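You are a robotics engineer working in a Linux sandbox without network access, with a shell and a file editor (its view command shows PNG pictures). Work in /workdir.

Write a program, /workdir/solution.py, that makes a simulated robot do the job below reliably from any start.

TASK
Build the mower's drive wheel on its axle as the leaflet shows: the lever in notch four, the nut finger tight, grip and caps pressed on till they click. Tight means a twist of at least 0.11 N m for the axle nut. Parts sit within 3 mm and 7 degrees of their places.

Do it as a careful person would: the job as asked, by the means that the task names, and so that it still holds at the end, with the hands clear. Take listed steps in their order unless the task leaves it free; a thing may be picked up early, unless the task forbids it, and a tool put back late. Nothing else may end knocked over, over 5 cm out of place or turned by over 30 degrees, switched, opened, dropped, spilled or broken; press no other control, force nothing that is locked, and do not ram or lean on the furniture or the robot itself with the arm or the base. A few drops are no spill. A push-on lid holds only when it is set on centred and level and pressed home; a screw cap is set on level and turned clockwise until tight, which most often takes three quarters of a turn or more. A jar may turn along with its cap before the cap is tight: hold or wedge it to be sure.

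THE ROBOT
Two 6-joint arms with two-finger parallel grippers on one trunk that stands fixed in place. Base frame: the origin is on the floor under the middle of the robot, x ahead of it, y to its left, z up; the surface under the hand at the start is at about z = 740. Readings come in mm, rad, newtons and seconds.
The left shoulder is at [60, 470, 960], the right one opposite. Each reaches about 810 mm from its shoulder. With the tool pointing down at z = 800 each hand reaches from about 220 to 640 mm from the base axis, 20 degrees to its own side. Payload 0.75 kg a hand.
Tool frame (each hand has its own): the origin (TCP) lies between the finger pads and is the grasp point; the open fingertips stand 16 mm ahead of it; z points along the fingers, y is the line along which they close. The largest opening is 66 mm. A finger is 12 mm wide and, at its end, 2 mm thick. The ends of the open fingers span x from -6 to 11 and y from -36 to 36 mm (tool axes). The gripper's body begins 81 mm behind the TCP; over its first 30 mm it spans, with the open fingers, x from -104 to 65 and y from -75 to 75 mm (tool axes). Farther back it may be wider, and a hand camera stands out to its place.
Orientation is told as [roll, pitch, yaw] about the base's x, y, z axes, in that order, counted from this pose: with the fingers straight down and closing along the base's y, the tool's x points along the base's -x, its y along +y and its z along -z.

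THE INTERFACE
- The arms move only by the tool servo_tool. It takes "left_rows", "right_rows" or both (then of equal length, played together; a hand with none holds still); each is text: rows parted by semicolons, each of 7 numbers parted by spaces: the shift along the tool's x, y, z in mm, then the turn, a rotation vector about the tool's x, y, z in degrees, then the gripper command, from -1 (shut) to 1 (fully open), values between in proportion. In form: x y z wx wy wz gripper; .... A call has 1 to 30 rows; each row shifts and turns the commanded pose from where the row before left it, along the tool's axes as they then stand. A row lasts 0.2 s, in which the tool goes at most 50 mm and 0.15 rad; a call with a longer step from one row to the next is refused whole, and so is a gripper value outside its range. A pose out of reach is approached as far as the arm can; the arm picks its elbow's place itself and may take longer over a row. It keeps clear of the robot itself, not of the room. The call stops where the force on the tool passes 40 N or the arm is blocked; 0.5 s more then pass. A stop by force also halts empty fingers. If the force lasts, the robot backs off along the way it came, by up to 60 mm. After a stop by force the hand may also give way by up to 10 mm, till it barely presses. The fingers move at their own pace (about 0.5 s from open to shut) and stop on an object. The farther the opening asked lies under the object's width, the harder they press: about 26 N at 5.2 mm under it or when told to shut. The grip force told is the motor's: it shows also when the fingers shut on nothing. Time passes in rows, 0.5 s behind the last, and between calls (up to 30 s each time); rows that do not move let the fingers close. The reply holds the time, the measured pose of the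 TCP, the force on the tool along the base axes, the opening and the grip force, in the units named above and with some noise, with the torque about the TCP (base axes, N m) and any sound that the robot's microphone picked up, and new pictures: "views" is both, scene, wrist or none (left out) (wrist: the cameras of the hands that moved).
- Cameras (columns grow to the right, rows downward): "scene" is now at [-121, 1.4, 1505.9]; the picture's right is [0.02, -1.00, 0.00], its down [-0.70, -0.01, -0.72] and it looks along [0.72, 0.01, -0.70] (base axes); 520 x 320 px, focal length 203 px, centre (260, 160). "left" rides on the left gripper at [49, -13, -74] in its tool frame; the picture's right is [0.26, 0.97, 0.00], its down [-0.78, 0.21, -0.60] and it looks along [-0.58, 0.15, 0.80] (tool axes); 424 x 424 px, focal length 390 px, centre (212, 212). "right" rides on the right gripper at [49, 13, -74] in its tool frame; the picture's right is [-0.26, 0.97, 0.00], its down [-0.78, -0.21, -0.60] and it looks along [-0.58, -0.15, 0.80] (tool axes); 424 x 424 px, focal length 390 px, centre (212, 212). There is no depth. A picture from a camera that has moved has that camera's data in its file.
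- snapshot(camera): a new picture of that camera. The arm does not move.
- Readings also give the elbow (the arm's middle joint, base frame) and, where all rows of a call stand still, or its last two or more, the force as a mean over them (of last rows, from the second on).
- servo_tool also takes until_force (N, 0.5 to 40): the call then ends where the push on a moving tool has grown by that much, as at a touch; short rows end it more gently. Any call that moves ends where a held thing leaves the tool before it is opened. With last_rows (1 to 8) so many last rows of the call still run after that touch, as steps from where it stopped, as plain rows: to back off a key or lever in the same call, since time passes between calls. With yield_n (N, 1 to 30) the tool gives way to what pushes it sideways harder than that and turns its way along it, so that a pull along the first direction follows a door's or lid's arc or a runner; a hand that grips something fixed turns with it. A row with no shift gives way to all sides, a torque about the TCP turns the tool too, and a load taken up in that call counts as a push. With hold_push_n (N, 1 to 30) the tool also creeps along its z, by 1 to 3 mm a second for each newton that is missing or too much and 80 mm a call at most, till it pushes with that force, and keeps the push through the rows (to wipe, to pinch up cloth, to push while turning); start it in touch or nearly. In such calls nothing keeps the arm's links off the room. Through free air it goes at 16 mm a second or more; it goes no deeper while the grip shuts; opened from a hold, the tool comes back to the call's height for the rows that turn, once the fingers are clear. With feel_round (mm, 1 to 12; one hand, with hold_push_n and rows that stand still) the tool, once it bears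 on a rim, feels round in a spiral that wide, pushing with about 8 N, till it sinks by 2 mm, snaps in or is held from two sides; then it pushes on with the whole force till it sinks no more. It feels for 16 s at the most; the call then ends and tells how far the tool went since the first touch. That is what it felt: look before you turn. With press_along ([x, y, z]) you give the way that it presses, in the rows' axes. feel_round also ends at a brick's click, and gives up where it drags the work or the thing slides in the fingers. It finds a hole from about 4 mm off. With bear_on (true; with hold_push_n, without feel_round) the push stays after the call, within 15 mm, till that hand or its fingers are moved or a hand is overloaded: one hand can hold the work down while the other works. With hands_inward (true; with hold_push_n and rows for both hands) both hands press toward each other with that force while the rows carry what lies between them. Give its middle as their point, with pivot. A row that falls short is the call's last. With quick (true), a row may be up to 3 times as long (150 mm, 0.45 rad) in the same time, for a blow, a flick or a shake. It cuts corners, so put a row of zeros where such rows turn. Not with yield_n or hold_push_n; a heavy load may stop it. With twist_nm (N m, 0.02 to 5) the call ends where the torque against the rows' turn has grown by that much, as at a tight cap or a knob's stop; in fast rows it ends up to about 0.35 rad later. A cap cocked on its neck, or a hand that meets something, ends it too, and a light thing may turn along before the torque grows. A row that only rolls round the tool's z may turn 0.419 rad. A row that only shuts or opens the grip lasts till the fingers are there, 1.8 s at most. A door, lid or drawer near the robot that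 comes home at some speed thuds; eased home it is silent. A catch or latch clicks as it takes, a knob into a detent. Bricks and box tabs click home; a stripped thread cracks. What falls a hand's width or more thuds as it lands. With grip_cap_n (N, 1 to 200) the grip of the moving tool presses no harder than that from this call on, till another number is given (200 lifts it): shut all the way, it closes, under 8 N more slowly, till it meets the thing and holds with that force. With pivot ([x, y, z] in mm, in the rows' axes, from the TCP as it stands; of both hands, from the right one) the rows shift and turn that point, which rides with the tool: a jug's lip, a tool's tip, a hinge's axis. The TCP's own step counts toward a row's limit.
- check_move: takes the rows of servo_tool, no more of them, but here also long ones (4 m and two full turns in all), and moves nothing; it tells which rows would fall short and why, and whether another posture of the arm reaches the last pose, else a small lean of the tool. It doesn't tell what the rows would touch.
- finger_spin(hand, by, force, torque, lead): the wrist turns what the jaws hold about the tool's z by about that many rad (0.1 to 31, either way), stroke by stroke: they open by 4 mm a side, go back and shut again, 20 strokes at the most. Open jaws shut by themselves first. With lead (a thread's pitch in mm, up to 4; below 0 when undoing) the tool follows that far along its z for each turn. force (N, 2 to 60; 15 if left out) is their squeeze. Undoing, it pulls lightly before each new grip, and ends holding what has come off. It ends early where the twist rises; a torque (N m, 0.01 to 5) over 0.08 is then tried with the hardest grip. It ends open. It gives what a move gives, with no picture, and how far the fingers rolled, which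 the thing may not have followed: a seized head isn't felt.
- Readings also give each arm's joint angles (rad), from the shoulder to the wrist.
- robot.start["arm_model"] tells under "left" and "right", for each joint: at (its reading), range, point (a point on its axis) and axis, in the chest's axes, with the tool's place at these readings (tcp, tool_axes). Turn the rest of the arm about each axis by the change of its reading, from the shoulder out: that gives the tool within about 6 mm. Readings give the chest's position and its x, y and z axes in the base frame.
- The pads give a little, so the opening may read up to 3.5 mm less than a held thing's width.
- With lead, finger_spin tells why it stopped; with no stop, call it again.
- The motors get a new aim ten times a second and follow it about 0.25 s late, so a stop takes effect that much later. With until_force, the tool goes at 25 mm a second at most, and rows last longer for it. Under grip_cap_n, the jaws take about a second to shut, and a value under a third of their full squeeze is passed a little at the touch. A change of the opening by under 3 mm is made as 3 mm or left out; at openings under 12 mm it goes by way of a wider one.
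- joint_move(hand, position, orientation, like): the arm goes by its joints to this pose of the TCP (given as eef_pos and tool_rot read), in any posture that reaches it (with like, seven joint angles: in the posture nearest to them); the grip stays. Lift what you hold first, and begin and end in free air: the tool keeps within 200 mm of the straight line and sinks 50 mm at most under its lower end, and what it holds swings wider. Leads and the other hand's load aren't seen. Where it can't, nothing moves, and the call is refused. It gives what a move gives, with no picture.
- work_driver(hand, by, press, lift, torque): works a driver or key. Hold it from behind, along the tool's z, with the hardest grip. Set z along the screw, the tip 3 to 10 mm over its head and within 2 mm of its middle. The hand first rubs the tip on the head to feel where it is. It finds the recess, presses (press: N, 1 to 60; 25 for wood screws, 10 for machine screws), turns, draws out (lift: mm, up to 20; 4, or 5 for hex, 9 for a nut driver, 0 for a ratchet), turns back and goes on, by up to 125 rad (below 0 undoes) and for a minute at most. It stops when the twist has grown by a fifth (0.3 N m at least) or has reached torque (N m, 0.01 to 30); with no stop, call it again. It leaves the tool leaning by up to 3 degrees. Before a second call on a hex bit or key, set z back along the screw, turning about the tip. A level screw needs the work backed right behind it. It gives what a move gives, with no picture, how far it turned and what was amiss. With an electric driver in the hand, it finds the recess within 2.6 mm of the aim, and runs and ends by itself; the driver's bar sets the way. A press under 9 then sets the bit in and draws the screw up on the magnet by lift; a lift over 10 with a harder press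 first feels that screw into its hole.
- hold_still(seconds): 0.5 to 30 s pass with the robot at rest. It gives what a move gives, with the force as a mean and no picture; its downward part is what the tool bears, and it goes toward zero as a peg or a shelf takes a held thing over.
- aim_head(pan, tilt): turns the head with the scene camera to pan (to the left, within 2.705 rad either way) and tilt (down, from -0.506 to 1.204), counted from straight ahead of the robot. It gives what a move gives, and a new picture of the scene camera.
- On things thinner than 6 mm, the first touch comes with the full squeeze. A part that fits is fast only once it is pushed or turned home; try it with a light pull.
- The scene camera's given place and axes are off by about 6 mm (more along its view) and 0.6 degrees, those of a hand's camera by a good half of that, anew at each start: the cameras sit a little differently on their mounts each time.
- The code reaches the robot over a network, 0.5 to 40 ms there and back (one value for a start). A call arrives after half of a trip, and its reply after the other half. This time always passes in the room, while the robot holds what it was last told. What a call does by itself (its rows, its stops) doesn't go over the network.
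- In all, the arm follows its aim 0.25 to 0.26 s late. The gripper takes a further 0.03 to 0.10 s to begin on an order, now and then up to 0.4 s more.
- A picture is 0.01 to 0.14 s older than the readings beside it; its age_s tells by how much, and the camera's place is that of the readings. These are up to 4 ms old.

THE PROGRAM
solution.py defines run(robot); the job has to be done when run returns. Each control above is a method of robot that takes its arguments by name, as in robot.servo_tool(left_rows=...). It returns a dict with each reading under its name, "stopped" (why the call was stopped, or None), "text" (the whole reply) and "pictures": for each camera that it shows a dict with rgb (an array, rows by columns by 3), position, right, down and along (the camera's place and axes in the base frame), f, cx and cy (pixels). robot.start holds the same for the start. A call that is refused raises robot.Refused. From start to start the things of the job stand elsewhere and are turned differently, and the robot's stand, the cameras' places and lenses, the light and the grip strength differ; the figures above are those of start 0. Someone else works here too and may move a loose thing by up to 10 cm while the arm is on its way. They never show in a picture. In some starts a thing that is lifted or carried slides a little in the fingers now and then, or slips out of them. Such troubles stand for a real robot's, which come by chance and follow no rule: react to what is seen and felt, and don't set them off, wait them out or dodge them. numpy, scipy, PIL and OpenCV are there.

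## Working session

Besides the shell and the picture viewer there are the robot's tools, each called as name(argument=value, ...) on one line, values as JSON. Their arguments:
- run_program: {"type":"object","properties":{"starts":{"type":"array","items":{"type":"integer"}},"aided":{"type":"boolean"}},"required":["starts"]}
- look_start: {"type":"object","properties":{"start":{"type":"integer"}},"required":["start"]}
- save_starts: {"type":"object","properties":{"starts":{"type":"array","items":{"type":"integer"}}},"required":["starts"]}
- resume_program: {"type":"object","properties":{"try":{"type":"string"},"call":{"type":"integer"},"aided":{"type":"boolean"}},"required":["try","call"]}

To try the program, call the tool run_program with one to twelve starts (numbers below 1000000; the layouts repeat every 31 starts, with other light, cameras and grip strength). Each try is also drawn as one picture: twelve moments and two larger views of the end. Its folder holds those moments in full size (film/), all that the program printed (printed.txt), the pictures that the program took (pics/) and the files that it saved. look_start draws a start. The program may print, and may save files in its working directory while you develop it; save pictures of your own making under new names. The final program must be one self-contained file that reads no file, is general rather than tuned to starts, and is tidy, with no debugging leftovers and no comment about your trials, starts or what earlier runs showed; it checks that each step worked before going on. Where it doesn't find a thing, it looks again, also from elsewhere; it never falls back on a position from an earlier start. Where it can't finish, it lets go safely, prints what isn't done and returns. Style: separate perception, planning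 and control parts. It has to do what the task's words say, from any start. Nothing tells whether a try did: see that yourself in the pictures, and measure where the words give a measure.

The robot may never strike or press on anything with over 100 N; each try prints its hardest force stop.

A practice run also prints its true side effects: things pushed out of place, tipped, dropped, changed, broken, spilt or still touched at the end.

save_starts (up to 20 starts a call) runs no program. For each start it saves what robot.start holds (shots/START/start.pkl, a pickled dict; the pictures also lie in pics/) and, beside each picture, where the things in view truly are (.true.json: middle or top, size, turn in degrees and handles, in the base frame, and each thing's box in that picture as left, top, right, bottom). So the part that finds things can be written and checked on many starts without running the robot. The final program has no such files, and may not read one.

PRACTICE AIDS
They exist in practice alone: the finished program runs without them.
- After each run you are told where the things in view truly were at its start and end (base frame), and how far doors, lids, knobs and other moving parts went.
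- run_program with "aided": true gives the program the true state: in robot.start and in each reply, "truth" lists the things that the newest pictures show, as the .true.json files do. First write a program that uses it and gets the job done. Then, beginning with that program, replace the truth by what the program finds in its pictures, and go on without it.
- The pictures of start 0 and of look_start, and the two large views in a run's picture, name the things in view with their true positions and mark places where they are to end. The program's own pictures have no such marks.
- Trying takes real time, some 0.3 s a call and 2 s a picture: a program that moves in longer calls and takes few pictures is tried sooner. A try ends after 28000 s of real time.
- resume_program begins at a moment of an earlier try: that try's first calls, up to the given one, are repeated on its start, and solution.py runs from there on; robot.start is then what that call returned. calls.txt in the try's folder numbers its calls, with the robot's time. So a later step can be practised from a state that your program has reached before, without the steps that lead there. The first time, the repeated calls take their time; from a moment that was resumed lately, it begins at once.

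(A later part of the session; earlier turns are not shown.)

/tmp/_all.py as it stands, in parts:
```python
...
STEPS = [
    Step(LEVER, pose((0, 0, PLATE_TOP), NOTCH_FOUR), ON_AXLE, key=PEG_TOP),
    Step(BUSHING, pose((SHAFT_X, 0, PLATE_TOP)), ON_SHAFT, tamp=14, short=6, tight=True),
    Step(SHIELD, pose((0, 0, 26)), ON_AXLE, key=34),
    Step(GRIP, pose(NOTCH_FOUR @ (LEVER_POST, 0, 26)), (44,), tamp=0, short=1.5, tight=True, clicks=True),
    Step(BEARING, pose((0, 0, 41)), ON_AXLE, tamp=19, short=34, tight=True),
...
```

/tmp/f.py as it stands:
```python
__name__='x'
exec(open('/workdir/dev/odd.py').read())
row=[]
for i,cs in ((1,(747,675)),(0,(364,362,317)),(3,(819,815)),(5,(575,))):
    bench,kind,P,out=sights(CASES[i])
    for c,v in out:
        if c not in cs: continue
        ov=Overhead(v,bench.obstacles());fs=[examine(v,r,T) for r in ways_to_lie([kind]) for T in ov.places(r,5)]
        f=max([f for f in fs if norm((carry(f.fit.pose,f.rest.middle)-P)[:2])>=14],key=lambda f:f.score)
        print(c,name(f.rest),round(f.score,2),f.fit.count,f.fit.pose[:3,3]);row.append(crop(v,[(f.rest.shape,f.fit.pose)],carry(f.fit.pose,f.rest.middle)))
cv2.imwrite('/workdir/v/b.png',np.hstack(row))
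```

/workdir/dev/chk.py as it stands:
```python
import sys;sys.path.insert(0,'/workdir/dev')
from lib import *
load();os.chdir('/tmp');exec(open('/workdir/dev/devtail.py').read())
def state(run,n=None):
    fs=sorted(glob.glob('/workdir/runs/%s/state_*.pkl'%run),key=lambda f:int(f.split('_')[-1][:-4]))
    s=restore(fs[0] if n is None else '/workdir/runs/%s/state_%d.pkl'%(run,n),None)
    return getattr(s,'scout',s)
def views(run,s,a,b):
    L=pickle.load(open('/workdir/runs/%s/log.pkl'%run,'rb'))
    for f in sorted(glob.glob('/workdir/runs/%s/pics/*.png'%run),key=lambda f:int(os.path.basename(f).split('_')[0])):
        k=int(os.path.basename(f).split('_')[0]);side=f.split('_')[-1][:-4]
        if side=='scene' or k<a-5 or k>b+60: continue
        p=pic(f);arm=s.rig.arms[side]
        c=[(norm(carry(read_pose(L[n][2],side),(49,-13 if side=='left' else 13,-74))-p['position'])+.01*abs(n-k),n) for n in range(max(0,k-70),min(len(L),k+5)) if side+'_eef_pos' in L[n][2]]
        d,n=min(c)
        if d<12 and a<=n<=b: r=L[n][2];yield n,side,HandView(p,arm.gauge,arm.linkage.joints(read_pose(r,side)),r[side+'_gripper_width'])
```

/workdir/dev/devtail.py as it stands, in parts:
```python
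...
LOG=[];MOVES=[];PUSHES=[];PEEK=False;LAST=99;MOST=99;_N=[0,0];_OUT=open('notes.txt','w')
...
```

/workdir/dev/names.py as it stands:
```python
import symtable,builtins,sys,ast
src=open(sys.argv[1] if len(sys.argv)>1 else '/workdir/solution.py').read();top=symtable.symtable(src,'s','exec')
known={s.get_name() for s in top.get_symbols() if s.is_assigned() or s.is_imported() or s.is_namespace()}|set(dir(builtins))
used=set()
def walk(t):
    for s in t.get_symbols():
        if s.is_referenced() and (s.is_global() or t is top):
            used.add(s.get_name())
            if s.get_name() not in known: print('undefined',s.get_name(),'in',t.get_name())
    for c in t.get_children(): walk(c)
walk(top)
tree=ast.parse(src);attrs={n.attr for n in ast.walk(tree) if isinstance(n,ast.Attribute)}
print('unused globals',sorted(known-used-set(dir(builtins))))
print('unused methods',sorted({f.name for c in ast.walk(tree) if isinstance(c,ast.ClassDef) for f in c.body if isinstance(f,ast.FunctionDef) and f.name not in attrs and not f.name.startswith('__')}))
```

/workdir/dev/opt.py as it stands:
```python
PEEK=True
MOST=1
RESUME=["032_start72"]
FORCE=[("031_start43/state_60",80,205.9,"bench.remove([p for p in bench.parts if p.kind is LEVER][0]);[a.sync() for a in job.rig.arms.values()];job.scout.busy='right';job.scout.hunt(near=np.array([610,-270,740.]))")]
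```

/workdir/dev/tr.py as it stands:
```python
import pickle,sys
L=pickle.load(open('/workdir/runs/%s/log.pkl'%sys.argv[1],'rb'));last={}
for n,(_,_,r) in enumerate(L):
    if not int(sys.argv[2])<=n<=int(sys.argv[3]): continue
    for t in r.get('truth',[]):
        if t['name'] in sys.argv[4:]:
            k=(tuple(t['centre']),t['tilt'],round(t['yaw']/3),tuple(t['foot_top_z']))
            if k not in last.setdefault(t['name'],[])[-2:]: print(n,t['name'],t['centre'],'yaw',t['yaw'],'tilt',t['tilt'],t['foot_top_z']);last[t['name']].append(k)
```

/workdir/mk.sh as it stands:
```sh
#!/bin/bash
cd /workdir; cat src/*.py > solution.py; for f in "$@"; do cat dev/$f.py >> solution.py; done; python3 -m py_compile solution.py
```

resume_program(try="031_start43", call=80, aided=true)

```text
start 43: the program ran to its end; ended at 211 s after 0 calls; force stops 0; side effects: none; picture: runs/036_start43/film.png
truly, at the start (base frame, mm): bronze bushing middle [318.0, -2.0, 748.0], turned -113.0 degrees; height lever middle [635.0, -302.0, 753.0], turned -17.0 degrees; dust shield middle [422.0, -341.0, 747.0], turned -107.0 degrees; pinion gear middle [350.0, -217.0, 747.0], turned 155.0 degrees; ball bearing middle [293.0, -182.0, 744.0], turned -113.0 degrees; ball bearing middle [324.0, 323.0, 744.0], turned -4.0 degrees; spacer sleeve middle [285.0, 134.0, 750.0], turned 170.0 degrees; drive wheel middle [491.0, 176.0, 763.0], turned -21.0 degrees; lever grip middle [427.0, -218.0, 751.0], turned -179.0 degrees; axle nut middle [461.0, 358.0, 745.0], turned 164.0 degrees; hub cap middle [510.0, -20.0, 758.0], turned 29.0 degrees
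truly, at the end (base frame, mm): height lever middle [623.0, -284.0, 753.0], turned -21.0 degrees; dust shield middle [422.0, -341.0, 747.0], turned -107.0 degrees; pinion gear middle [350.0, -217.0, 747.0], turned 155.0 degrees; ball bearing middle [293.0, -182.0, 744.0], turned -113.0 degrees; ball bearing middle [324.0, 323.0, 744.0], turned -4.0 degrees; spacer sleeve middle [285.0, 134.0, 750.0], turned 170.0 degrees; drive wheel middle [491.0, 176.0, 763.0], turned -21.0 degrees; lever grip middle [427.0, -218.0, 751.0], turned -179.0 degrees; axle nut middle [461.0, 358.0, 745.0], turned 164.0 degrees; hub cap middle [510.0, -20.0, 758.0], turned 29.0 degrees; drive pulley middle [525.0, -615.0, 749.0], turned -90.0 degrees; crank gear middle [450.0, -620.0, 751.0], turned -55.0 degrees; camshaft middle [470.0, -710.0, 784.0], turned -140.0 degrees; sump cover middle [302.0, -714.0, 766.0], turned -90.0 degrees
RuntimeError('no state 211.4 [265. 469. 975.] [ 493. -400.  956.]')
```

resume_program(try="032_start72", call=664, aided=true)

```text
start 72: the program ran to its end; ended at 1263 s after 40 calls; force stops 1, the hardest at 41 N; side effects: none; picture: runs/037_start72/film.png
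truly, at the start (base frame, mm): bronze bushing middle [394.0, -121.0, 748.0], turned 23.0 degrees; height lever middle [489.0, -294.0, 753.0], turned -45.0 degrees; dust shield middle [409.0, -492.0, 747.0], turned -172.0 degrees; bronze washer middle [355.0, -400.0, 755.0], turned -90.0 degrees; pinion gear middle [604.0, -432.0, 747.0], turned -68.0 degrees; ball bearing middle [353.0, 111.0, 744.0], turned 73.0 degrees; ball bearing middle [354.0, -213.0, 744.0], turned -108.0 degrees; drive wheel middle [516.0, 236.0, 763.0], turned 21.0 degrees; lever grip middle [727.0, -460.0, 751.0], turned 169.0 degrees; axle nut middle [524.0, 74.0, 745.0], turned -166.0 degrees; hub cap middle [674.0, -280.0, 758.0], turned 19.0 degrees
truly, at the end (base frame, mm): height lever middle [483.0, -177.0, 771.0], turned -105.0 degrees; ball bearing middle [500.0, -115.0, 814.0], turned -30.0 degrees; drive wheel middle [500.0, -115.0, 793.0], turned 84.0 degrees; steel washer middle [500.0, -115.0, 820.0], turned 161.0 degrees; lever grip middle [465.0, -242.0, 780.0], turned -39.0 degrees; hub cap middle [674.0, -280.0, 758.0], turned 19.0 degrees; sump cover middle [402.0, -814.0, 766.0], turned -90.0 degrees; crank gear middle [550.0, -720.0, 751.0], turned -55.0 degrees
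The wheel is built.
```

```bash
cd /workdir && sed -i 's/,80,205.9,/,80,211.4,/' dev/opt.py && ./mk.sh devtail opt && grep -v "  hunt\|line up\|   lower\| aim \|rivals" runs/037_start72/notes.txt | sed 's/  */ /g' | cut -c1-130 | head -40
```

```text
 664 resume /workdir/runs/032_start72/state_664.pkl 0.0 [array([ 0.1, -0.3, 0.2]), array([ 0.1, -0.1, -0.1])]
 664 CHECKPOINT steel washer
 664 steel washer left cost 4.0 lean -43.0 via None
 668 confirm 0.55 0.55 [-1.1 0.2 0.6]
 675 shut steel washer 20.1 off [-0. 0.1 1.3 0.7 0.7 -0.7]
 677 held 0.55 170 20.1 [ 0.1 -0.1 -0.5 0.1 0.3 -0.1]
 680 held 0.71 166 20.1 [ 0.7 0. 2.1 0.1 0.1 -0.1]
 680 fixture 0.68 280 [-0.3 0.2 0. -0.2 -0.1 -0. ]
 685 dipped 95 92.0 [-0.1 0.2 12.1 0.1 0.5 -0.2] [-4. 6.3 0.4] 20.1 1230.0
 686 true 92.0 tilt 1 yaw 161.0
 695 dipped 95 92.9 [ 0.2 0.5 12.9 0.5 -0.3 0.1] [-3.9 4.7 3.4] 20.1 1241.2
 696 true 93.0 tilt 1 yaw 161.0
 702 fixture 0.74 423 [-0.4 -1. 0.8 0. -0.2 0. ]
 702 built steel washer 0.6 0.7 103 [-0.1 0.2 0.6 -0.1 -0.4 -0. ]
 702 TRUTH [500.0, -115.0, 820.0] yaw 161.0 tilt 2 z 79.0
 704 PRINT The wheel is built.
```

resume_program(try="031_start43", call=80, aided=true)

```text
start 43: the program ran to its end; ended at 301 s after 47 calls; force stops 0; side effects: none; picture: runs/038_start43/film.png
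truly, at the start (base frame, mm): bronze bushing middle [318.0, -2.0, 748.0], turned -113.0 degrees; height lever middle [635.0, -302.0, 753.0], turned -17.0 degrees; dust shield middle [422.0, -341.0, 747.0], turned -107.0 degrees; pinion gear middle [350.0, -217.0, 747.0], turned 155.0 degrees; ball bearing middle [293.0, -182.0, 744.0], turned -113.0 degrees; ball bearing middle [324.0, 323.0, 744.0], turned -4.0 degrees; spacer sleeve middle [285.0, 134.0, 750.0], turned 170.0 degrees; drive wheel middle [491.0, 176.0, 763.0], turned -21.0 degrees; lever grip middle [427.0, -218.0, 751.0], turned -179.0 degrees; axle nut middle [461.0, 358.0, 745.0], turned 164.0 degrees; hub cap middle [510.0, -20.0, 758.0], turned 29.0 degrees
truly, at the end (base frame, mm): height lever middle [382.0, -77.0, 771.0], turned -106.0 degrees; dust shield middle [422.0, -341.0, 747.0], turned -107.0 degrees; pinion gear middle [350.0, -217.0, 747.0], turned 155.0 degrees; ball bearing middle [293.0, -182.0, 744.0], turned -113.0 degrees; ball bearing middle [324.0, 323.0, 744.0], turned -4.0 degrees; spacer sleeve middle [285.0, 134.0, 750.0], turned 170.0 degrees; drive wheel middle [491.0, 176.0, 763.0], turned -21.0 degrees; lever grip middle [427.0, -218.0, 751.0], turned -179.0 degrees; pinion cap middle [388.0, -526.0, 744.0], turned -70.0 degrees; axle nut middle [461.0, 358.0, 745.0], turned 164.0 degrees; hub cap middle [510.0, -20.0, 758.0], turned 29.0 degrees; crank gear middle [450.0, -620.0, 751.0], turned -55.0 degrees; sump cover middle [302.0, -714.0, 766.0], turned -90.0 degrees; camshaft middle [470.0, -710.0, 784.0], turned -140.0 degrees; drive pulley middle [525.0, -615.0, 749.0], turned -90.0 degrees
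The wheel is built.
```

```bash
cd /workdir && grep -v "  hunt\|line up\|   lower\| aim \|rivals" runs/038_start43/notes.txt | sed 's/  */ /g' | cut -c1-130 | head -12; python3 dev/tr.py 038_start43 0 400 "height lever" | head -6; python3 dev/tr.py 031_start43 70 400 "height lever" | head; python3 dev/t4.py '031_start*' 2>&1 | tail -30 | cut -c1-200 | head -c 4000
```

```text
 86 closer height lever [1. 0.] [ 564.4 -254.3] 0.85 0.69
 88 closer height lever [1. 0.] [ 564.4 -254.3] 0.85 0.8
 88 found height lever 0.85 [1. 0.] [ 631.3 -279.6 747.6] -21
 88 CHECKPOINT height lever
 88 height lever right cost 0.3 lean -0.0 via None
 90 confirm 0.74 0.74 [-0.3 0.2 0.2]
 96 shut height lever 17.0 off [-1.9 -0.1 -0.1 0. -0.5 0.2]
 98 held 0.61 232 17.0 [ 0.3 -0.3 -0.3 0.5 -1. -0. ]
 101 held 0.78 233 17.0 [ 0.2 -0. -0.3 0.7 -0.5 -0.3]
 101 fixture 0.88 161 [ 0.1 0. -0.1 0. -0. -0. ]
 110 dipped 95 89.7 [-0.9 -1.4 71.8 -0.5 0.6 0. ] [-2.5 -1.6 0.1] 17.0 269.4
 111 true 89.0 tilt 3 yaw -106.0
0 height lever [623.0, -284.0, 753.0] yaw -21.0 tilt 0 [740.0, 766.0]
16 height lever [623.0, -283.0, 753.0] yaw -22.0 tilt 0 [740.0, 766.0]
17 height lever [622.0, -284.0, 754.0] yaw -22.0 tilt 1 [741.0, 768.0]
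18 height lever [620.0, -285.0, 778.0] yaw -22.0 tilt 1 [764.0, 792.0]
19 height lever [621.0, -285.0, 780.0] yaw -22.0 tilt 1 [766.0, 793.0]
20 height lever [382.0, -77.0, 868.0] yaw -106.0 tilt 2 [853.0, 883.0]
70 height lever [635.0, -301.0, 757.0] yaw -17.0 tilt 0 [744.0, 770.0]
71 height lever [633.0, -301.0, 783.0] yaw -17.0 tilt 0 [769.0, 796.0]
72 height lever [634.0, -300.0, 785.0] yaw -17.0 tilt 0 [771.0, 798.0]
73 height lever [614.0, -268.0, 752.0] yaw -37.0 tilt 90 [735.0, 769.0]
start34 r0 r7/r0 r7 r44(3)/r0 r7/r0 r7 r7 r7 r7/r0 l15(7){576}[ball bearing 5]>r0{536}<499> r7/r0 r45(5) r22/r0:185 r7/r0 25s
start33 l22(7)>r0 l22/r4 r7 r82(8)>r44/r0 r7/r0 r15 l29 r15 r15/r4 l37(4){502}<614> r15/r0 l22 l29/r0:185 r22/r0 32s
start38 r7(5)>r15 r29/l15 r22 r52(3)/r0 l22/r15 r29 l22 r29 r29/l15 l29(3){553}<610> l22/r15 l22 l22/r20:65 r22/r19 18s
start37 r7 r15/r0 r7 r57(4)/r0 r22/r0 r15 r7 r7 r7/r0 [hub cap 4]l37(6){528}<621> r29/r0 l29 r7/r0:185 r7/r0 27s
start40 r7 r7/r0 r7 r44(3)/r0 r22/r0 r7 r7 r22 r7/r0 l37(7){513}<625> l29/r0 l29 r7/r0:185 l29/r0 20s
start43 r0 l0/l0 r7 r52(3)/r0 r7/r0 r15 l15 r15 r15/l0 [hub cap 5]l15{538}<571> l15/r0 l15 l15/r0:185 r7/r0 26s
start45 r0 r7/r0 r7 r44(3)/r0 l29/r0 r7 l29 r7 r7/r0 l37(4){513}<616> l29/r0 l29 l29/r0:185 l29/r0 12s
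start44 r7 r7/r0 r7 r90(8)>r44/r0 r22/r0 r7 r29 r7 r22/r0 [hub cap 4]l37(7){522}<624> r7/r0 l29 l29/r0:185 r7/r0 33s
start48 r15(7)>r37 r7(5)>l22/l15 r37(3) r57(4)/r0 l22/l24 r7(8)>l22 l22 r7(6)>l22 r7(5)>l22/l15 [hub cap 20]l29(3){553}<613> l22/l24 l22 l22/l25:65 l22/l24 36s
start50 [dust shield 5]r37(2) l22/l15 r22 r52(3)/r0 l22/r15 r29(2) l22 r29 r29/l15 [ball bearing 18]l29(4){551}<614> r22/r15 l22 l22/r20:65 r22/r19 25s
start72 r0 r15/r2 r7 r52(4)/r0 r7/r0 r15 l42(4) r15 r15/r2 l0(8){506}[ball bearing 5]>r22{580}<542> r7/r0 l42(4) l42(4)/r0:185 r22/r0 19s
start51 r7 r7/r0 r0 r52(3)/r0 r7/r0 r7 l7(4)>r7 r7 r15/r0 l22(10){581}[ball bearing 4][axle nut 4]>r7{564}<532> r7/r0 l7(7)>r7 r7/r0:185 r7/r0 28s
```

```bash
cd /workdir && cat > dev/opt.py <<'E'
PEEK=True
def ODD(job,step):
    r=int(LOG[0][2]['left_eef_pos'][0]*10)%5
    return [{},{},{4:'side',7:'side',8:'inv'},{3:'inv',8:'side',10:'side',11:'side'},{1:'side',6:'side',7:'side',13:'inv'}][r].get(STEPS.index(step))
E
./mk.sh devtail opt; python3 dev/names.py
```

```text
unused globals ['_ty']
unused methods []
```

run_program(starts=[93,94,95,96,97,99,100,103,106,110,112,113], aided=true)

```text
start 93: the program ran to its end; ended at 1752 s after 947 calls; force stops 1, the hardest at 43 N; side effects: none; picture: runs/039_start93/film.png
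truly, at the start (base frame, mm): bronze bushing middle [300.0, -340.0, 748.0], turned 155.0 degrees; height lever middle [540.0, -368.0, 753.0], turned -75.0 degrees; dust shield middle [549.0, -152.0, 747.0], turned -151.0 degrees; pinion gear middle [296.0, -416.0, 747.0], turned 118.0 degrees; ball bearing middle [277.0, 214.0, 744.0], turned 83.0 degrees; ball bearing middle [226.0, 68.0, 744.0], turned 42.0 degrees; spacer sleeve middle [342.0, 322.0, 750.0], turned 62.0 degrees; drive wheel middle [502.0, 235.0, 763.0], turned 79.0 degrees; steel washer middle [250.0, 355.0, 755.0], turned -90.0 degrees; lever grip middle [437.0, -221.0, 751.0], turned -98.0 degrees; pinion cap middle [301.0, -250.0, 744.0], turned 27.0 degrees; axle nut middle [297.0, 379.0, 745.0], turned 133.0 degrees; hub cap middle [323.0, -156.0, 758.0], turned -170.0 degrees
truly, at the end (base frame, mm): height lever middle [382.0, -77.0, 771.0], turned -106.0 degrees; ball bearing middle [400.0, -15.0, 814.0], turned -160.0 degrees; drive wheel middle [400.0, -15.0, 793.0], turned -177.0 degrees; steel washer middle [400.0, -15.0, 820.0], turned -32.0 degrees; lever grip middle [364.0, -142.0, 780.0], turned -25.0 degrees; axle nut middle [400.0, -15.0, 827.0], turned 82.0 degrees; hub cap middle [400.0, -15.0, 822.0], turned 63.0 degrees; crank gear middle [450.0, -620.0, 751.0], turned -55.0 degrees; sump cover middle [302.0, -714.0, 766.0], turned -90.0 degrees; camshaft middle [470.0, -710.0, 784.0], turned -140.0 degrees; drive pulley middle [525.0, -615.0, 749.0], turned -90.0 degrees
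the ball bearing is not where it was
The wheel is built.

start 94: the program ran to its end; ended at 1941 s after 1020 calls; force stops 7, the hardest at 44 N; side effects: en crank gear was pushed out of place; en sump was pushed out of place; en pulley was pushed out of place; picture: runs/039_start94/film.png
truly, at the start (base frame, mm): bronze bushing middle [301.0, 104.0, 748.0], turned -98.0 degrees; height lever middle [644.0, -341.0, 753.0], turned 86.0 degrees; dust shield middle [396.0, -226.0, 747.0], turned -87.0 degrees; pinion gear middle [398.0, -477.0, 747.0], turned -74.0 degrees; ball bearing middle [548.0, 26.0, 744.0], turned 13.0 degrees; ball bearing middle [515.0, 380.0, 744.0], turned 163.0 degrees; spacer sleeve middle [295.0, 188.0, 750.0], turned -154.0 degrees; drive wheel middle [437.0, 189.0, 763.0], turned 85.0 degrees; steel washer middle [250.0, 355.0, 755.0], turned -90.0 degrees; lever grip middle [263.0, -117.0, 751.0], turned -73.0 degrees; axle nut middle [268.0, 300.0, 745.0], turned 128.0 degrees; hub cap middle [513.0, -270.0, 758.0], turned 144.0 degrees
truly, at the end (base frame, mm): height lever middle [382.0, -77.0, 771.0], turned -106.0 degrees; ball bearing middle [400.0, -15.0, 814.0], turned 161.0 degrees; drive wheel middle [400.0, -15.0, 793.0], turned -159.0 degrees; lever grip middle [364.0, -142.0, 780.0], turned 168.0 degrees; hub cap middle [513.0, -270.0, 758.0], turned 144.0 degrees; sump cover middle [478.0, -574.0, 766.0], turned -178.0 degrees; camshaft middle [470.0, -710.0, 784.0], turned -140.0 degrees; drive pulley middle [567.0, -659.0, 749.0], turned -81.0 degrees
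the lever grip sits askew in the fingers
the steel washer is not where it was
the steel washer is not in the fingers, which stand at 0 mm
the right arm was stopped: stopped in row 11 (right hand): the force on the tool passed its limit at 40 N (the readings are from after the stop); the commanded pose is now the measured one
the right arm was stopped: stopped in row 6 (right hand): the force on the tool passed its limit at 40 N (the readings are from after the stop); the commanded pose is now the measured one
the steel washer is not where it was
the right arm was stopped: stopped in row 7 (right hand): the force on the tool passed its limit at 43 N (the readings are from after the stop); the commanded pose is now the measured one
the right arm was stopped: stopped in row 6 (right hand): the force on the tool passed its limit at 44 N (the readings are from after the stop); the commanded pose is now the measured one
the steel washer is not where it was
the steel washer is not where it was
the right arm was stopped: stopped in row 7 (right hand): the force on the tool passed its limit at 40 N (the readings are from after the stop); the commanded pose is now the measured one
the right arm was stopped: stopped in row 7 (right hand): the force on the tool passed its limit at 40 N (the readings are from after the stop); the commanded pose is now the measured one
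the steel washer is not where it was
Stopping: the steel washer could not be seated
Not done: steel washer, axle nut, hub cap

start 95: the program ran to its end; ended at 1906 s after 986 calls; force stops 1, the hardest at 41 N; side effects: none; picture: runs/039_start95/film.png
truly, at the start (base frame, mm): bronze bushing middle [414.0, 77.0, 748.0], turned -166.0 degrees; height lever middle [593.0, 45.0, 753.0], turned 98.0 degrees; dust shield middle [415.0, -423.0, 747.0], turned 85.0 degrees; pinion gear middle [656.0, -416.0, 747.0], turned -20.0 degrees; ball bearing middle [364.0, 25.0, 744.0], turned 3.0 degrees; ball bearing middle [339.0, -40.0, 744.0], turned -6.0 degrees; spacer sleeve middle [436.0, 401.0, 750.0], turned -64.0 degrees; drive wheel middle [438.0, 216.0, 763.0], turned 167.0 degrees; lever grip middle [332.0, -548.0, 751.0], turned -14.0 degrees; hub cap middle [645.0, -261.0, 758.0], turned -76.0 degrees
truly, at the end (base frame, mm): height lever middle [432.0, -127.0, 771.0], turned -106.0 degrees; ball bearing middle [450.0, -65.0, 814.0], turned -20.0 degrees; drive wheel middle [450.0, -65.0, 793.0], turned 36.0 degrees; steel washer middle [450.0, -65.0, 820.0], turned 24.0 degrees; lever grip middle [413.0, -191.0, 780.0], turned -2.0 degrees; axle nut middle [450.0, -65.0, 827.0], turned 37.0 degrees; hub cap middle [450.0, -65.0, 822.0], turned -46.0 degrees; sump cover middle [352.0, -764.0, 766.0], turned -90.0 degrees; crank gear middle [500.0, -670.0, 751.0], turned -55.0 degrees; drive pulley middle [575.0, -665.0, 749.0], turned -90.0 degrees
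the height lever is not in the fingers, which stand at 0 mm
The wheel is built.

start 96: the program ran to its end; ended at 1824 s after 954 calls; force stops 0; side effects: none; picture: runs/039_start96/film.png
truly, at the start (base frame, mm): bronze bushing middle [458.0, -300.0, 748.0], turned -77.0 degrees; height lever middle [402.0, -586.0, 753.0], turned 28.0 degrees; dust shield middle [572.0, -351.0, 747.0], turned -67.0 degrees; pinion gear middle [358.0, -471.0, 747.0], turned -13.0 degrees; ball bearing middle [329.0, -269.0, 744.0], turned -112.0 degrees; ball bearing middle [407.0, 55.0, 744.0], turned 113.0 degrees; drive wheel middle [574.0, 174.0, 763.0], turned -175.0 degrees; steel washer middle [300.0, 205.0, 755.0], turned -90.0 degrees; lever grip middle [459.0, -446.0, 751.0], turned 49.0 degrees; axle nut middle [391.0, 99.0, 745.0], turned 167.0 degrees; hub cap middle [594.0, -205.0, 758.0], turned 138.0 degrees
truly, at the end (base frame, mm): bronze bushing middle [450.0, -123.0, 766.0], turned 53.0 degrees; height lever middle [432.0, -227.0, 771.0], turned -106.0 degrees; dust shield middle [450.0, -165.0, 773.0], turned -90.0 degrees; drive wheel middle [450.0, -165.0, 793.0], turned -155.0 degrees; lever grip middle [414.0, -292.0, 780.0], turned 5.0 degrees; hub cap middle [450.0, -165.0, 822.0], turned 24.0 degrees; crank gear middle [500.0, -770.0, 751.0], turned -55.0 degrees
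the bronze washer stands 14 mm above its seat
The wheel is built.

start 97: the program ran to its end; ended at 1905 s after 1013 calls; force stops 0; side effects: none; picture: runs/039_start97/film.png
truly, at the start (base frame, mm): bronze bushing middle [332.0, -543.0, 748.0], turned 86.0 degrees; height lever middle [594.0, -380.0, 753.0], turned 87.0 degrees; dust shield middle [452.0, -412.0, 747.0], turned -65.0 degrees; pinion gear middle [328.0, -147.0, 747.0], turned -111.0 degrees; ball bearing middle [351.0, 126.0, 744.0], turned 32.0 degrees; ball bearing middle [367.0, 254.0, 744.0], turned 99.0 degrees; spacer sleeve middle [360.0, 315.0, 750.0], turned -3.0 degrees; drive wheel middle [534.0, 112.0, 763.0], turned 112.0 degrees; steel washer middle [300.0, 255.0, 755.0], turned -90.0 degrees; lever grip middle [495.0, -286.0, 751.0], turned -37.0 degrees; hub cap middle [304.0, -5.0, 758.0], turned -120.0 degrees
truly, at the end (base frame, mm): height lever middle [432.0, -177.0, 771.0], turned -106.0 degrees; ball bearing middle [450.0, -115.0, 814.0], turned -41.0 degrees; drive wheel middle [450.0, -115.0, 793.0], turned 155.0 degrees; steel washer middle [450.0, -115.0, 820.0], turned 26.0 degrees; lever grip middle [414.0, -242.0, 780.0], turned -41.0 degrees; axle nut middle [450.0, -115.0, 827.0], turned -21.0 degrees; hub cap middle [450.0, -115.0, 822.0], turned -172.0 degrees; sump cover middle [352.0, -814.0, 766.0], turned -90.0 degrees
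the spacer sleeve sits askew in the fingers
The wheel is built.

start 99: the program ran to its end; ended at 1472 s after 803 calls; force stops 2, the hardest at 41 N; side effects: none; picture: runs/039_start99/film.png
truly, at the start (base frame, mm): height lever middle [497.0, -496.0, 753.0], turned -87.0 degrees; dust shield middle [374.0, -333.0, 747.0], turned 70.0 degrees; pinion gear middle [428.0, -592.0, 747.0], turned -58.0 degrees; ball bearing middle [585.0, -97.0, 744.0], turned -113.0 degrees; ball bearing middle [234.0, 105.0, 744.0], turned 121.0 degrees; spacer sleeve middle [399.0, 16.0, 750.0], turned 153.0 degrees; drive wheel middle [492.0, 206.0, 763.0], turned 144.0 degrees; lever grip middle [492.0, -330.0, 751.0], turned -167.0 degrees; hub cap middle [511.0, -101.0, 758.0], turned -88.0 degrees
truly, at the end (base frame, mm): height lever middle [382.0, -177.0, 771.0], turned -106.0 degrees; ball bearing middle [400.0, -115.0, 814.0], turned -103.0 degrees; drive wheel middle [400.0, -115.0, 793.0], turned -107.0 degrees; steel washer middle [400.0, -115.0, 820.0], turned 98.0 degrees; lever grip middle [363.0, -242.0, 780.0], turned -41.0 degrees; hub cap middle [400.0, -115.0, 822.0], turned 55.0 degrees; crank gear middle [450.0, -720.0, 751.0], turned -55.0 degrees; sump cover middle [302.0, -814.0, 766.0], turned -90.0 degrees; drive pulley middle [525.0, -715.0, 749.0], turned -90.0 degrees
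The wheel is built.

start 100: the program ran to its end; ended at 2075 s after 1101 calls; force stops 0; side effects: none; picture: runs/039_start100/film.png
truly, at the start (base frame, mm): height lever middle [663.0, -365.0, 753.0], turned -100.0 degrees; dust shield middle [530.0, -236.0, 747.0], turned 148.0 degrees; bronze washer middle [355.0, -300.0, 755.0], turned -90.0 degrees; pinion gear middle [365.0, -387.0, 747.0], turned -16.0 degrees; ball bearing middle [418.0, 450.0, 744.0], turned 145.0 degrees; ball bearing middle [437.0, 365.0, 744.0], turned 164.0 degrees; spacer sleeve middle [583.0, 377.0, 750.0], turned 112.0 degrees; drive wheel middle [560.0, 223.0, 763.0], turned 8.0 degrees; steel washer middle [350.0, 355.0, 755.0], turned -90.0 degrees; lever grip middle [441.0, -521.0, 751.0], turned 117.0 degrees; axle nut middle [381.0, 141.0, 745.0], turned 146.0 degrees; hub cap middle [361.0, 60.0, 758.0], turned 88.0 degrees
truly, at the end (base frame, mm): height lever middle [482.0, -77.0, 771.0], turned -107.0 degrees; drive wheel middle [500.0, -15.0, 793.0], turned 96.0 degrees; lever grip middle [462.0, -142.0, 780.0], turned -57.0 degrees; hub cap middle [500.0, -15.0, 822.0], turned 84.0 degrees; sump cover middle [402.0, -714.0, 766.0], turned -90.0 degrees; crank gear middle [550.0, -620.0, 751.0], turned -55.0 degrees; camshaft middle [570.0, -710.0, 784.0], turned -140.0 degrees; drive pulley middle [625.0, -615.0, 749.0], turned -90.0 degrees
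the ball bearing is not in the fingers, which stand at 0 mm
The wheel is built.

start 103: the program ran to its end; ended at 1927 s after 991 calls; force stops 1, the hardest at 41 N; side effects: none; picture: runs/039_start103/film.png
truly, at the start (base frame, mm): bronze bushing middle [394.0, -121.0, 748.0], turned 23.0 degrees; height lever middle [489.0, -294.0, 753.0], turned -45.0 degrees; dust shield middle [409.0, -492.0, 747.0], turned -172.0 degrees; bronze washer middle [355.0, -400.0, 755.0], turned -90.0 degrees; pinion gear middle [604.0, -432.0, 747.0], turned -68.0 degrees; ball bearing middle [353.0, 111.0, 744.0], turned 73.0 degrees; ball bearing middle [354.0, -213.0, 744.0], turned -108.0 degrees; spacer sleeve middle [355.0, 348.0, 750.0], turned 116.0 degrees; drive wheel middle [516.0, 236.0, 763.0], turned 21.0 degrees; steel washer middle [350.0, 255.0, 755.0], turned -90.0 degrees; lever grip middle [727.0, -460.0, 751.0], turned 169.0 degrees; axle nut middle [524.0, 74.0, 745.0], turned -166.0 degrees; hub cap middle [674.0, -281.0, 758.0], turned 19.0 degrees
truly, at the end (base frame, mm): height lever middle [483.0, -177.0, 771.0], turned -106.0 degrees; ball bearing middle [500.0, -115.0, 814.0], turned -86.0 degrees; drive wheel middle [500.0, -115.0, 793.0], turned 66.0 degrees; steel washer middle [500.0, -115.0, 820.0], turned 131.0 degrees; lever grip middle [465.0, -242.0, 780.0], turned 91.0 degrees; axle nut middle [500.0, -115.0, 828.0], turned 116.0 degrees; hub cap middle [500.0, -115.0, 822.0], turned 60.0 degrees; sump cover middle [402.0, -814.0, 766.0], turned -90.0 degrees; crank gear middle [550.0, -720.0, 751.0], turned -55.0 degrees
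The wheel is built.

start 106: the program ran to its end; ended at 2117 s after 1047 calls; force stops 0; side effects: none; picture: runs/039_start106/film.png
truly, at the start (base frame, mm): height lever middle [311.0, -216.0, 753.0], turned 129.0 degrees; dust shield middle [477.0, -395.0, 747.0], turned 166.0 degrees; bronze washer middle [255.0, -400.0, 755.0], turned -90.0 degrees; pinion gear middle [319.0, -493.0, 747.0], turned -36.0 degrees; ball bearing middle [234.0, 66.0, 744.0], turned -128.0 degrees; ball bearing middle [350.0, 95.0, 744.0], turned 79.0 degrees; spacer sleeve middle [275.0, 161.0, 750.0], turned 113.0 degrees; drive wheel middle [485.0, 216.0, 763.0], turned 96.0 degrees; pinion cap middle [689.0, -321.0, 744.0], turned 131.0 degrees; axle nut middle [405.0, 77.0, 745.0], turned 23.0 degrees; hub cap middle [414.0, 1.0, 758.0], turned -45.0 degrees; leaflet middle [730.0, -38.0, 873.0], turned -94.0 degrees
truly, at the end (base frame, mm): height lever middle [382.0, -177.0, 771.0], turned -106.0 degrees; ball bearing middle [400.0, -115.0, 814.0], turned -153.0 degrees; drive wheel middle [400.0, -115.0, 793.0], turned -149.0 degrees; steel washer middle [400.0, -115.0, 820.0], turned -75.0 degrees; lever grip middle [364.0, -242.0, 780.0], turned 12.0 degrees; axle nut middle [400.0, -115.0, 827.0], turned -13.0 degrees; hub cap middle [400.0, -115.0, 822.0], turned 32.0 degrees; crank gear middle [433.0, -727.0, 751.0], turned -50.0 degrees; sump cover middle [302.0, -814.0, 766.0], turned -90.0 degrees; drive pulley middle [525.0, -715.0, 749.0], turned -90.0 degrees
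there is no way to take the steel washer
The wheel is built.

start 110: the program ran to its end; ended at 2232 s after 1169 calls; force stops 0; side effects: none; picture: runs/039_start110/film.png
truly, at the start (base frame, mm): height lever middle [670.0, -217.0, 753.0], turned 4.0 degrees; dust shield middle [465.0, -402.0, 747.0], turned -88.0 degrees; bronze washer middle [405.0, -250.0, 755.0], turned -90.0 degrees; pinion gear middle [468.0, -85.0, 747.0], turned 72.0 degrees; ball bearing middle [397.0, -43.0, 744.0], turned -170.0 degrees; ball bearing middle [412.0, 56.0, 744.0], turned 146.0 degrees; drive wheel middle [588.0, 306.0, 763.0], turned -20.0 degrees; lever grip middle [387.0, -112.0, 751.0], turned -88.0 degrees; axle nut middle [358.0, 236.0, 745.0], turned 177.0 degrees; hub cap middle [666.0, -44.0, 758.0], turned -12.0 degrees
truly, at the end (base frame, mm): height lever middle [532.0, -27.0, 771.0], turned -106.0 degrees; drive wheel middle [550.0, 35.0, 793.0], turned -148.0 degrees; lever grip middle [513.0, -92.0, 780.0], turned -65.0 degrees; hub cap middle [550.0, 35.0, 822.0], turned -168.0 degrees; sump cover middle [452.0, -664.0, 766.0], turned -90.0 degrees; crank gear middle [600.0, -570.0, 751.0], turned -55.0 degrees; camshaft middle [620.0, -660.0, 784.0], turned -140.0 degrees
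The wheel is built.

start 112: the program ran to its end; ended at 2305 s after 1222 calls; force stops 1, the hardest at 41 N; side effects: none; picture: runs/039_start112/film.png
truly, at the start (base frame, mm): bronze bushing middle [341.0, -124.0, 748.0], turned 134.0 degrees; height lever middle [627.0, -198.0, 753.0], turned -113.0 degrees; dust shield middle [459.0, -176.0, 747.0], turned 12.0 degrees; pinion gear middle [497.0, -368.0, 747.0], turned -33.0 degrees; ball bearing middle [611.0, -25.0, 744.0], turned 67.0 degrees; ball bearing middle [433.0, 308.0, 744.0], turned 57.0 degrees; spacer sleeve middle [576.0, 176.0, 750.0], turned 0.0 degrees; drive wheel middle [577.0, 317.0, 763.0], turned 92.0 degrees; steel washer middle [350.0, 355.0, 755.0], turned -90.0 degrees; lever grip middle [410.0, -318.0, 751.0], turned 162.0 degrees; hub cap middle [361.0, 66.0, 758.0], turned 173.0 degrees
truly, at the end (base frame, mm): height lever middle [482.0, -77.0, 771.0], turned -106.0 degrees; drive wheel middle [500.0, -15.0, 793.0], turned -8.0 degrees; lever grip middle [464.0, -141.0, 780.0], turned -52.0 degrees; hub cap middle [500.0, -15.0, 822.0], turned 175.0 degrees; sump cover middle [402.0, -714.0, 766.0], turned -90.0 degrees; crank gear middle [550.0, -620.0, 751.0], turned -55.0 degrees; camshaft middle [570.0, -710.0, 784.0], turned -140.0 degrees
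The wheel is built.

start 113: the program ran to its end; ended at 1975 s after 1018 calls; force stops 1, the hardest at 42 N; side effects: none; picture: runs/039_start113/film.png
truly, at the start (base frame, mm): bronze bushing middle [391.0, -185.0, 748.0], turned 179.0 degrees; height lever middle [624.0, -351.0, 753.0], turned -49.0 degrees; dust shield middle [581.0, -637.0, 747.0], turned -120.0 degrees; bronze washer middle [355.0, -450.0, 755.0], turned -90.0 degrees; pinion gear middle [422.0, -524.0, 747.0], turned -35.0 degrees; ball bearing middle [397.0, -6.0, 744.0], turned 103.0 degrees; ball bearing middle [385.0, -85.0, 744.0], turned 84.0 degrees; drive wheel middle [566.0, 126.0, 763.0], turned 167.0 degrees; steel washer middle [350.0, 205.0, 755.0], turned -90.0 degrees; pinion cap middle [691.0, -515.0, 744.0], turned -33.0 degrees; hub cap middle [617.0, -504.0, 758.0], turned -23.0 degrees
truly, at the end (base frame, mm): drive wheel middle [500.0, -165.0, 793.0], turned 141.0 degrees; steel washer middle [500.0, -165.0, 820.0], turned 119.0 degrees; lever grip middle [463.0, -291.0, 780.0], turned -64.0 degrees; hub cap middle [500.0, -165.0, 822.0], turned 16.0 degrees
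the bronze washer stands 27 mm above its seat
the bronze washer stands 27 mm above its seat
the bronze washer stands 27 mm above its seat
the bronze washer is not in the fingers, which stand at 0 mm
The wheel is built.
```

```bash
cd /workdir; awk '/CHECKPOINT steel washer/{p=1} p' runs/039_start94/notes.txt | grep -v "  hunt\|line up\|   lower\| aim " | sed 's/  */ /g; s/np.float64//g' | cut -c1-200 | head -60; python3 dev/tr.py 039_start94 700 1020 "steel washer" | head -20
```

```text
 710 CHECKPOINT steel washer
 710 MEDDLE steel washer side
 714 confirm 0.72 0.72 [ 0.7 -0.6 1. ]
 722 shut steel washer 20.7 off [-1.1 0. -0.7 0.2 -2.9 0.4]
 724 held 0.68 187 20.7 [ 0.1 -0.1 0.4 -0.1 0.1 -0.1]
 727 held 0.68 186 20.7 [ 0.5 -0.3 -1.7 -0.1 1.4 -0. ]
 734 confirm 0.74 0.73 [-0.1 -1.8 -0. ]
 734 TRUTH [386.0, 147.0, 750.0] yaw 135.0 tilt 90 z -4.0
 734 CHECKPOINT odd steel washer
 742 closer steel washer [ 0. 11.] [506.8 -20.9] 0.56 0.0
 776 closer steel washer [1. 0.] [ 308.7 -621.5] 0.57 0.66
 778 closer steel washer [1. 0.] [ 308.7 -621.5] 0.57 0.41
 778 rivals [((0.61), 0.61, 1, 0.0, 320.0, -630.0), ((0.58), 0.66, 1, 0.0, 313.0, -629.0), ((0.57), 0.66, 1, 0.0, 313.0, -629.0), ((0.55), 0.57, 1, 0.0, 309.0, -622.0), ((0.5), 0.5, 0, 63.3, 426.0, -6
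 778 found steel washer 0.57 [1. 0.] [ 308.7 -621.5 742. ] 0
 778 MEDDLED
 778 steel washer right cost 2.5 lean -33.0 via None
 780 confirm 0.19 0.0 [-0.5 -0.7 0.1]
 780 PRINT the steel washer is not where it was
 788 closer steel washer [ 0. 11.] [ 314.9 -626.7] 0.61 0.0
 790 closer steel washer [1. 0.] [ 462.7 -612.2] 0.53 0.0
 792 closer steel washer [ 0. 11.] [ 436.2 -617.2] 0.52 0.4
 794 closer steel washer [1. 0.] [ 440.9 -616.3] 0.49 0.0
 796 closer steel washer [1. 0.] [ 308.2 -622.8] 0.49 0.64
 798 closer steel washer [1. 0.] [ 318.3 -625.3] 0.64 0.46
 800 closer steel washer [1. 0.] [ 308.2 -622.8] 0.49 0.42
 802 closer steel washer [1. 0.] [ 318.3 -625.3] 0.64 0.61
 802 rivals [((0.61), 0.61, 1, 0.0, 315.0, -637.0), ((0.57), 0.72, 1, 0.0, 313.0, -629.0), ((0.57), 0.64, 1, 0.0, 318.0, -625.0), ((0.56), 0.61, 1, 0.0, 320.0, -630.0), ((0.52), 0.49, 1, 0.0, 308.0, -
 802 found steel washer 0.64 [1. 0.] [ 318.3 -625.3 742. ] 0
 802 steel washer right cost 8.1 lean 38.0 via None
 805 confirm 0.74 0.74 [-4.2 -0.7 0. ]
 810 shut steel washer 19.7 off [-0.6 0.1 1.2 1.3 -0.1 1.1]
 812 held 0.61 153 19.7 [ 2.5 -1. 4.4 0.3 4.4 0.3]
 814 STOP the held thing left the tool
 815 PRINT the steel washer is not in the fingers, which stand at 0 mm
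 822 closer steel washer [1. 0.] [ 445.2 -482. ] 0.69 0.63
 824 closer steel washer [1. 0.] [ 387.4 -457.5] 0.66 0.0
 826 closer steel washer [1. 0.] [ 445.2 -482. ] 0.69 0.0
 828 closer steel washer [1. 0.] [ 261.5 -522.3] 0.64 0.0
 830 closer steel washer [ 0. 11.] [ 348.3 -464.1] 0.47 0.36
 832 closer steel washer [1. 0.] [ 478.2 -532.2] 0.46 0.0
 832 rivals [((0.44), 0.69, 1, 0.0, 445.0, -482.0), ((0.42), 0.63, 1, 0.0, 445.0, -479.0), ((0.41), (0.47), 0, 0.0, 348.0, -464.0), ((0.39), 0.55, 1, 0.0, 449.0, -482.0), ((0.33), 0.66, 1, 0.0, 387.0,
 832 found steel washer 0.69 [1. 0.] [ 445.2 -482. 742. ] 0
 832 steel washer right cost 0.2 lean 7.0 via None
 834 confirm 0.56 0.56 [ 0.6 -0.5 -0.6]
 837 STOP the force on the tool passed its limit at 40 N (the readings are from after the stop)
 838 PRINT the right arm was stopped: stopped in row 11 (right hand): the force on the tool passed its limit at 40 N (the readings are from after the stop); the commanded pose is now the measured one
 841 steel washer right cost 0.2 lean 7.0 via None
 843 confirm 0.53 0.53 [ 0.5 -1.9 -0.2]
 845 STOP the force on the tool passed its limit at 40 N (the readings are from after the stop)
 846 PRINT the right arm was stopped: stopped in row 6 (right hand): the force on the tool passed its limit at 40 N (the readings are from after the stop); the commanded pose is now the measured one
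 853 closer steel washer [1. 0.] [ 446.7 -482.8] 0.7 0.56
 855 closer steel washer [1. 0.] [ 390.8 -458.8] 0.65 0.0
 857 closer steel washer [1. 0.] [ 446.7 -482.8] 0.7 0.0
 859 closer steel washer [1. 0.] [ 468.9 -550.3] 0.63 0.0
 861 closer steel washer [1. 0.] [ 264.3 -523.4] 0.62 0.0
 863 closer steel washer [ 0. 11.] [ 345.8 -459.4] 0.51 0.0
 865 closer steel washer [ 0. 11.] [ 473.1 -615.9] 0.48 0.0
 867 closer steel washer [1. 0.] [ 553.5 -579.2] 0.56 0.51
 869 closer steel washer [1. 0.] [ 553.5 -579.2] 0.56 0.6
 869 rivals [((0.57), 0.6, 1, 0.0, 557.0, -585.0), ((0.56), 0.56, 1, 0.0, 553.0, -579.0), ((0.54), 0.51, 1, 0.0, 549.0, -583.0), ((0.42), 0.7, 1, 0.0, 447.0, -483.0), ((0.37), 0.56, 1, 0.0, 449.0, -48
710 steel washer [250.0, 355.0, 755.0] yaw -90.0 tilt 0 [754.0, 756.0]
722 steel washer [250.0, 355.0, 755.0] yaw -90.0 tilt 0 [754.0, 757.0]
723 steel washer [250.0, 355.0, 762.0] yaw -90.0 tilt 0 [760.0, 763.0]
724 steel washer [251.0, 356.0, 790.0] yaw -90.0 tilt 0 [789.0, 792.0]
725 steel washer [251.0, 356.0, 791.0] yaw -90.0 tilt 0 [789.0, 792.0]
726 steel washer [387.0, 149.0, 777.0] yaw 135.0 tilt 90 [762.0, 792.0]
728 steel washer [385.0, 149.0, 756.0] yaw 134.0 tilt 91 [741.0, 771.0]
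729 steel washer [386.0, 148.0, 751.0] yaw 134.0 tilt 92 [736.0, 765.0]
730 steel washer [386.0, 147.0, 751.0] yaw 134.0 tilt 92 [736.0, 765.0]
732 steel washer [386.0, 147.0, 750.0] yaw 134.0 tilt 92 [736.0, 765.0]
733 steel washer [386.0, 147.0, 750.0] yaw 135.0 tilt 90 [736.0, 765.0]
```

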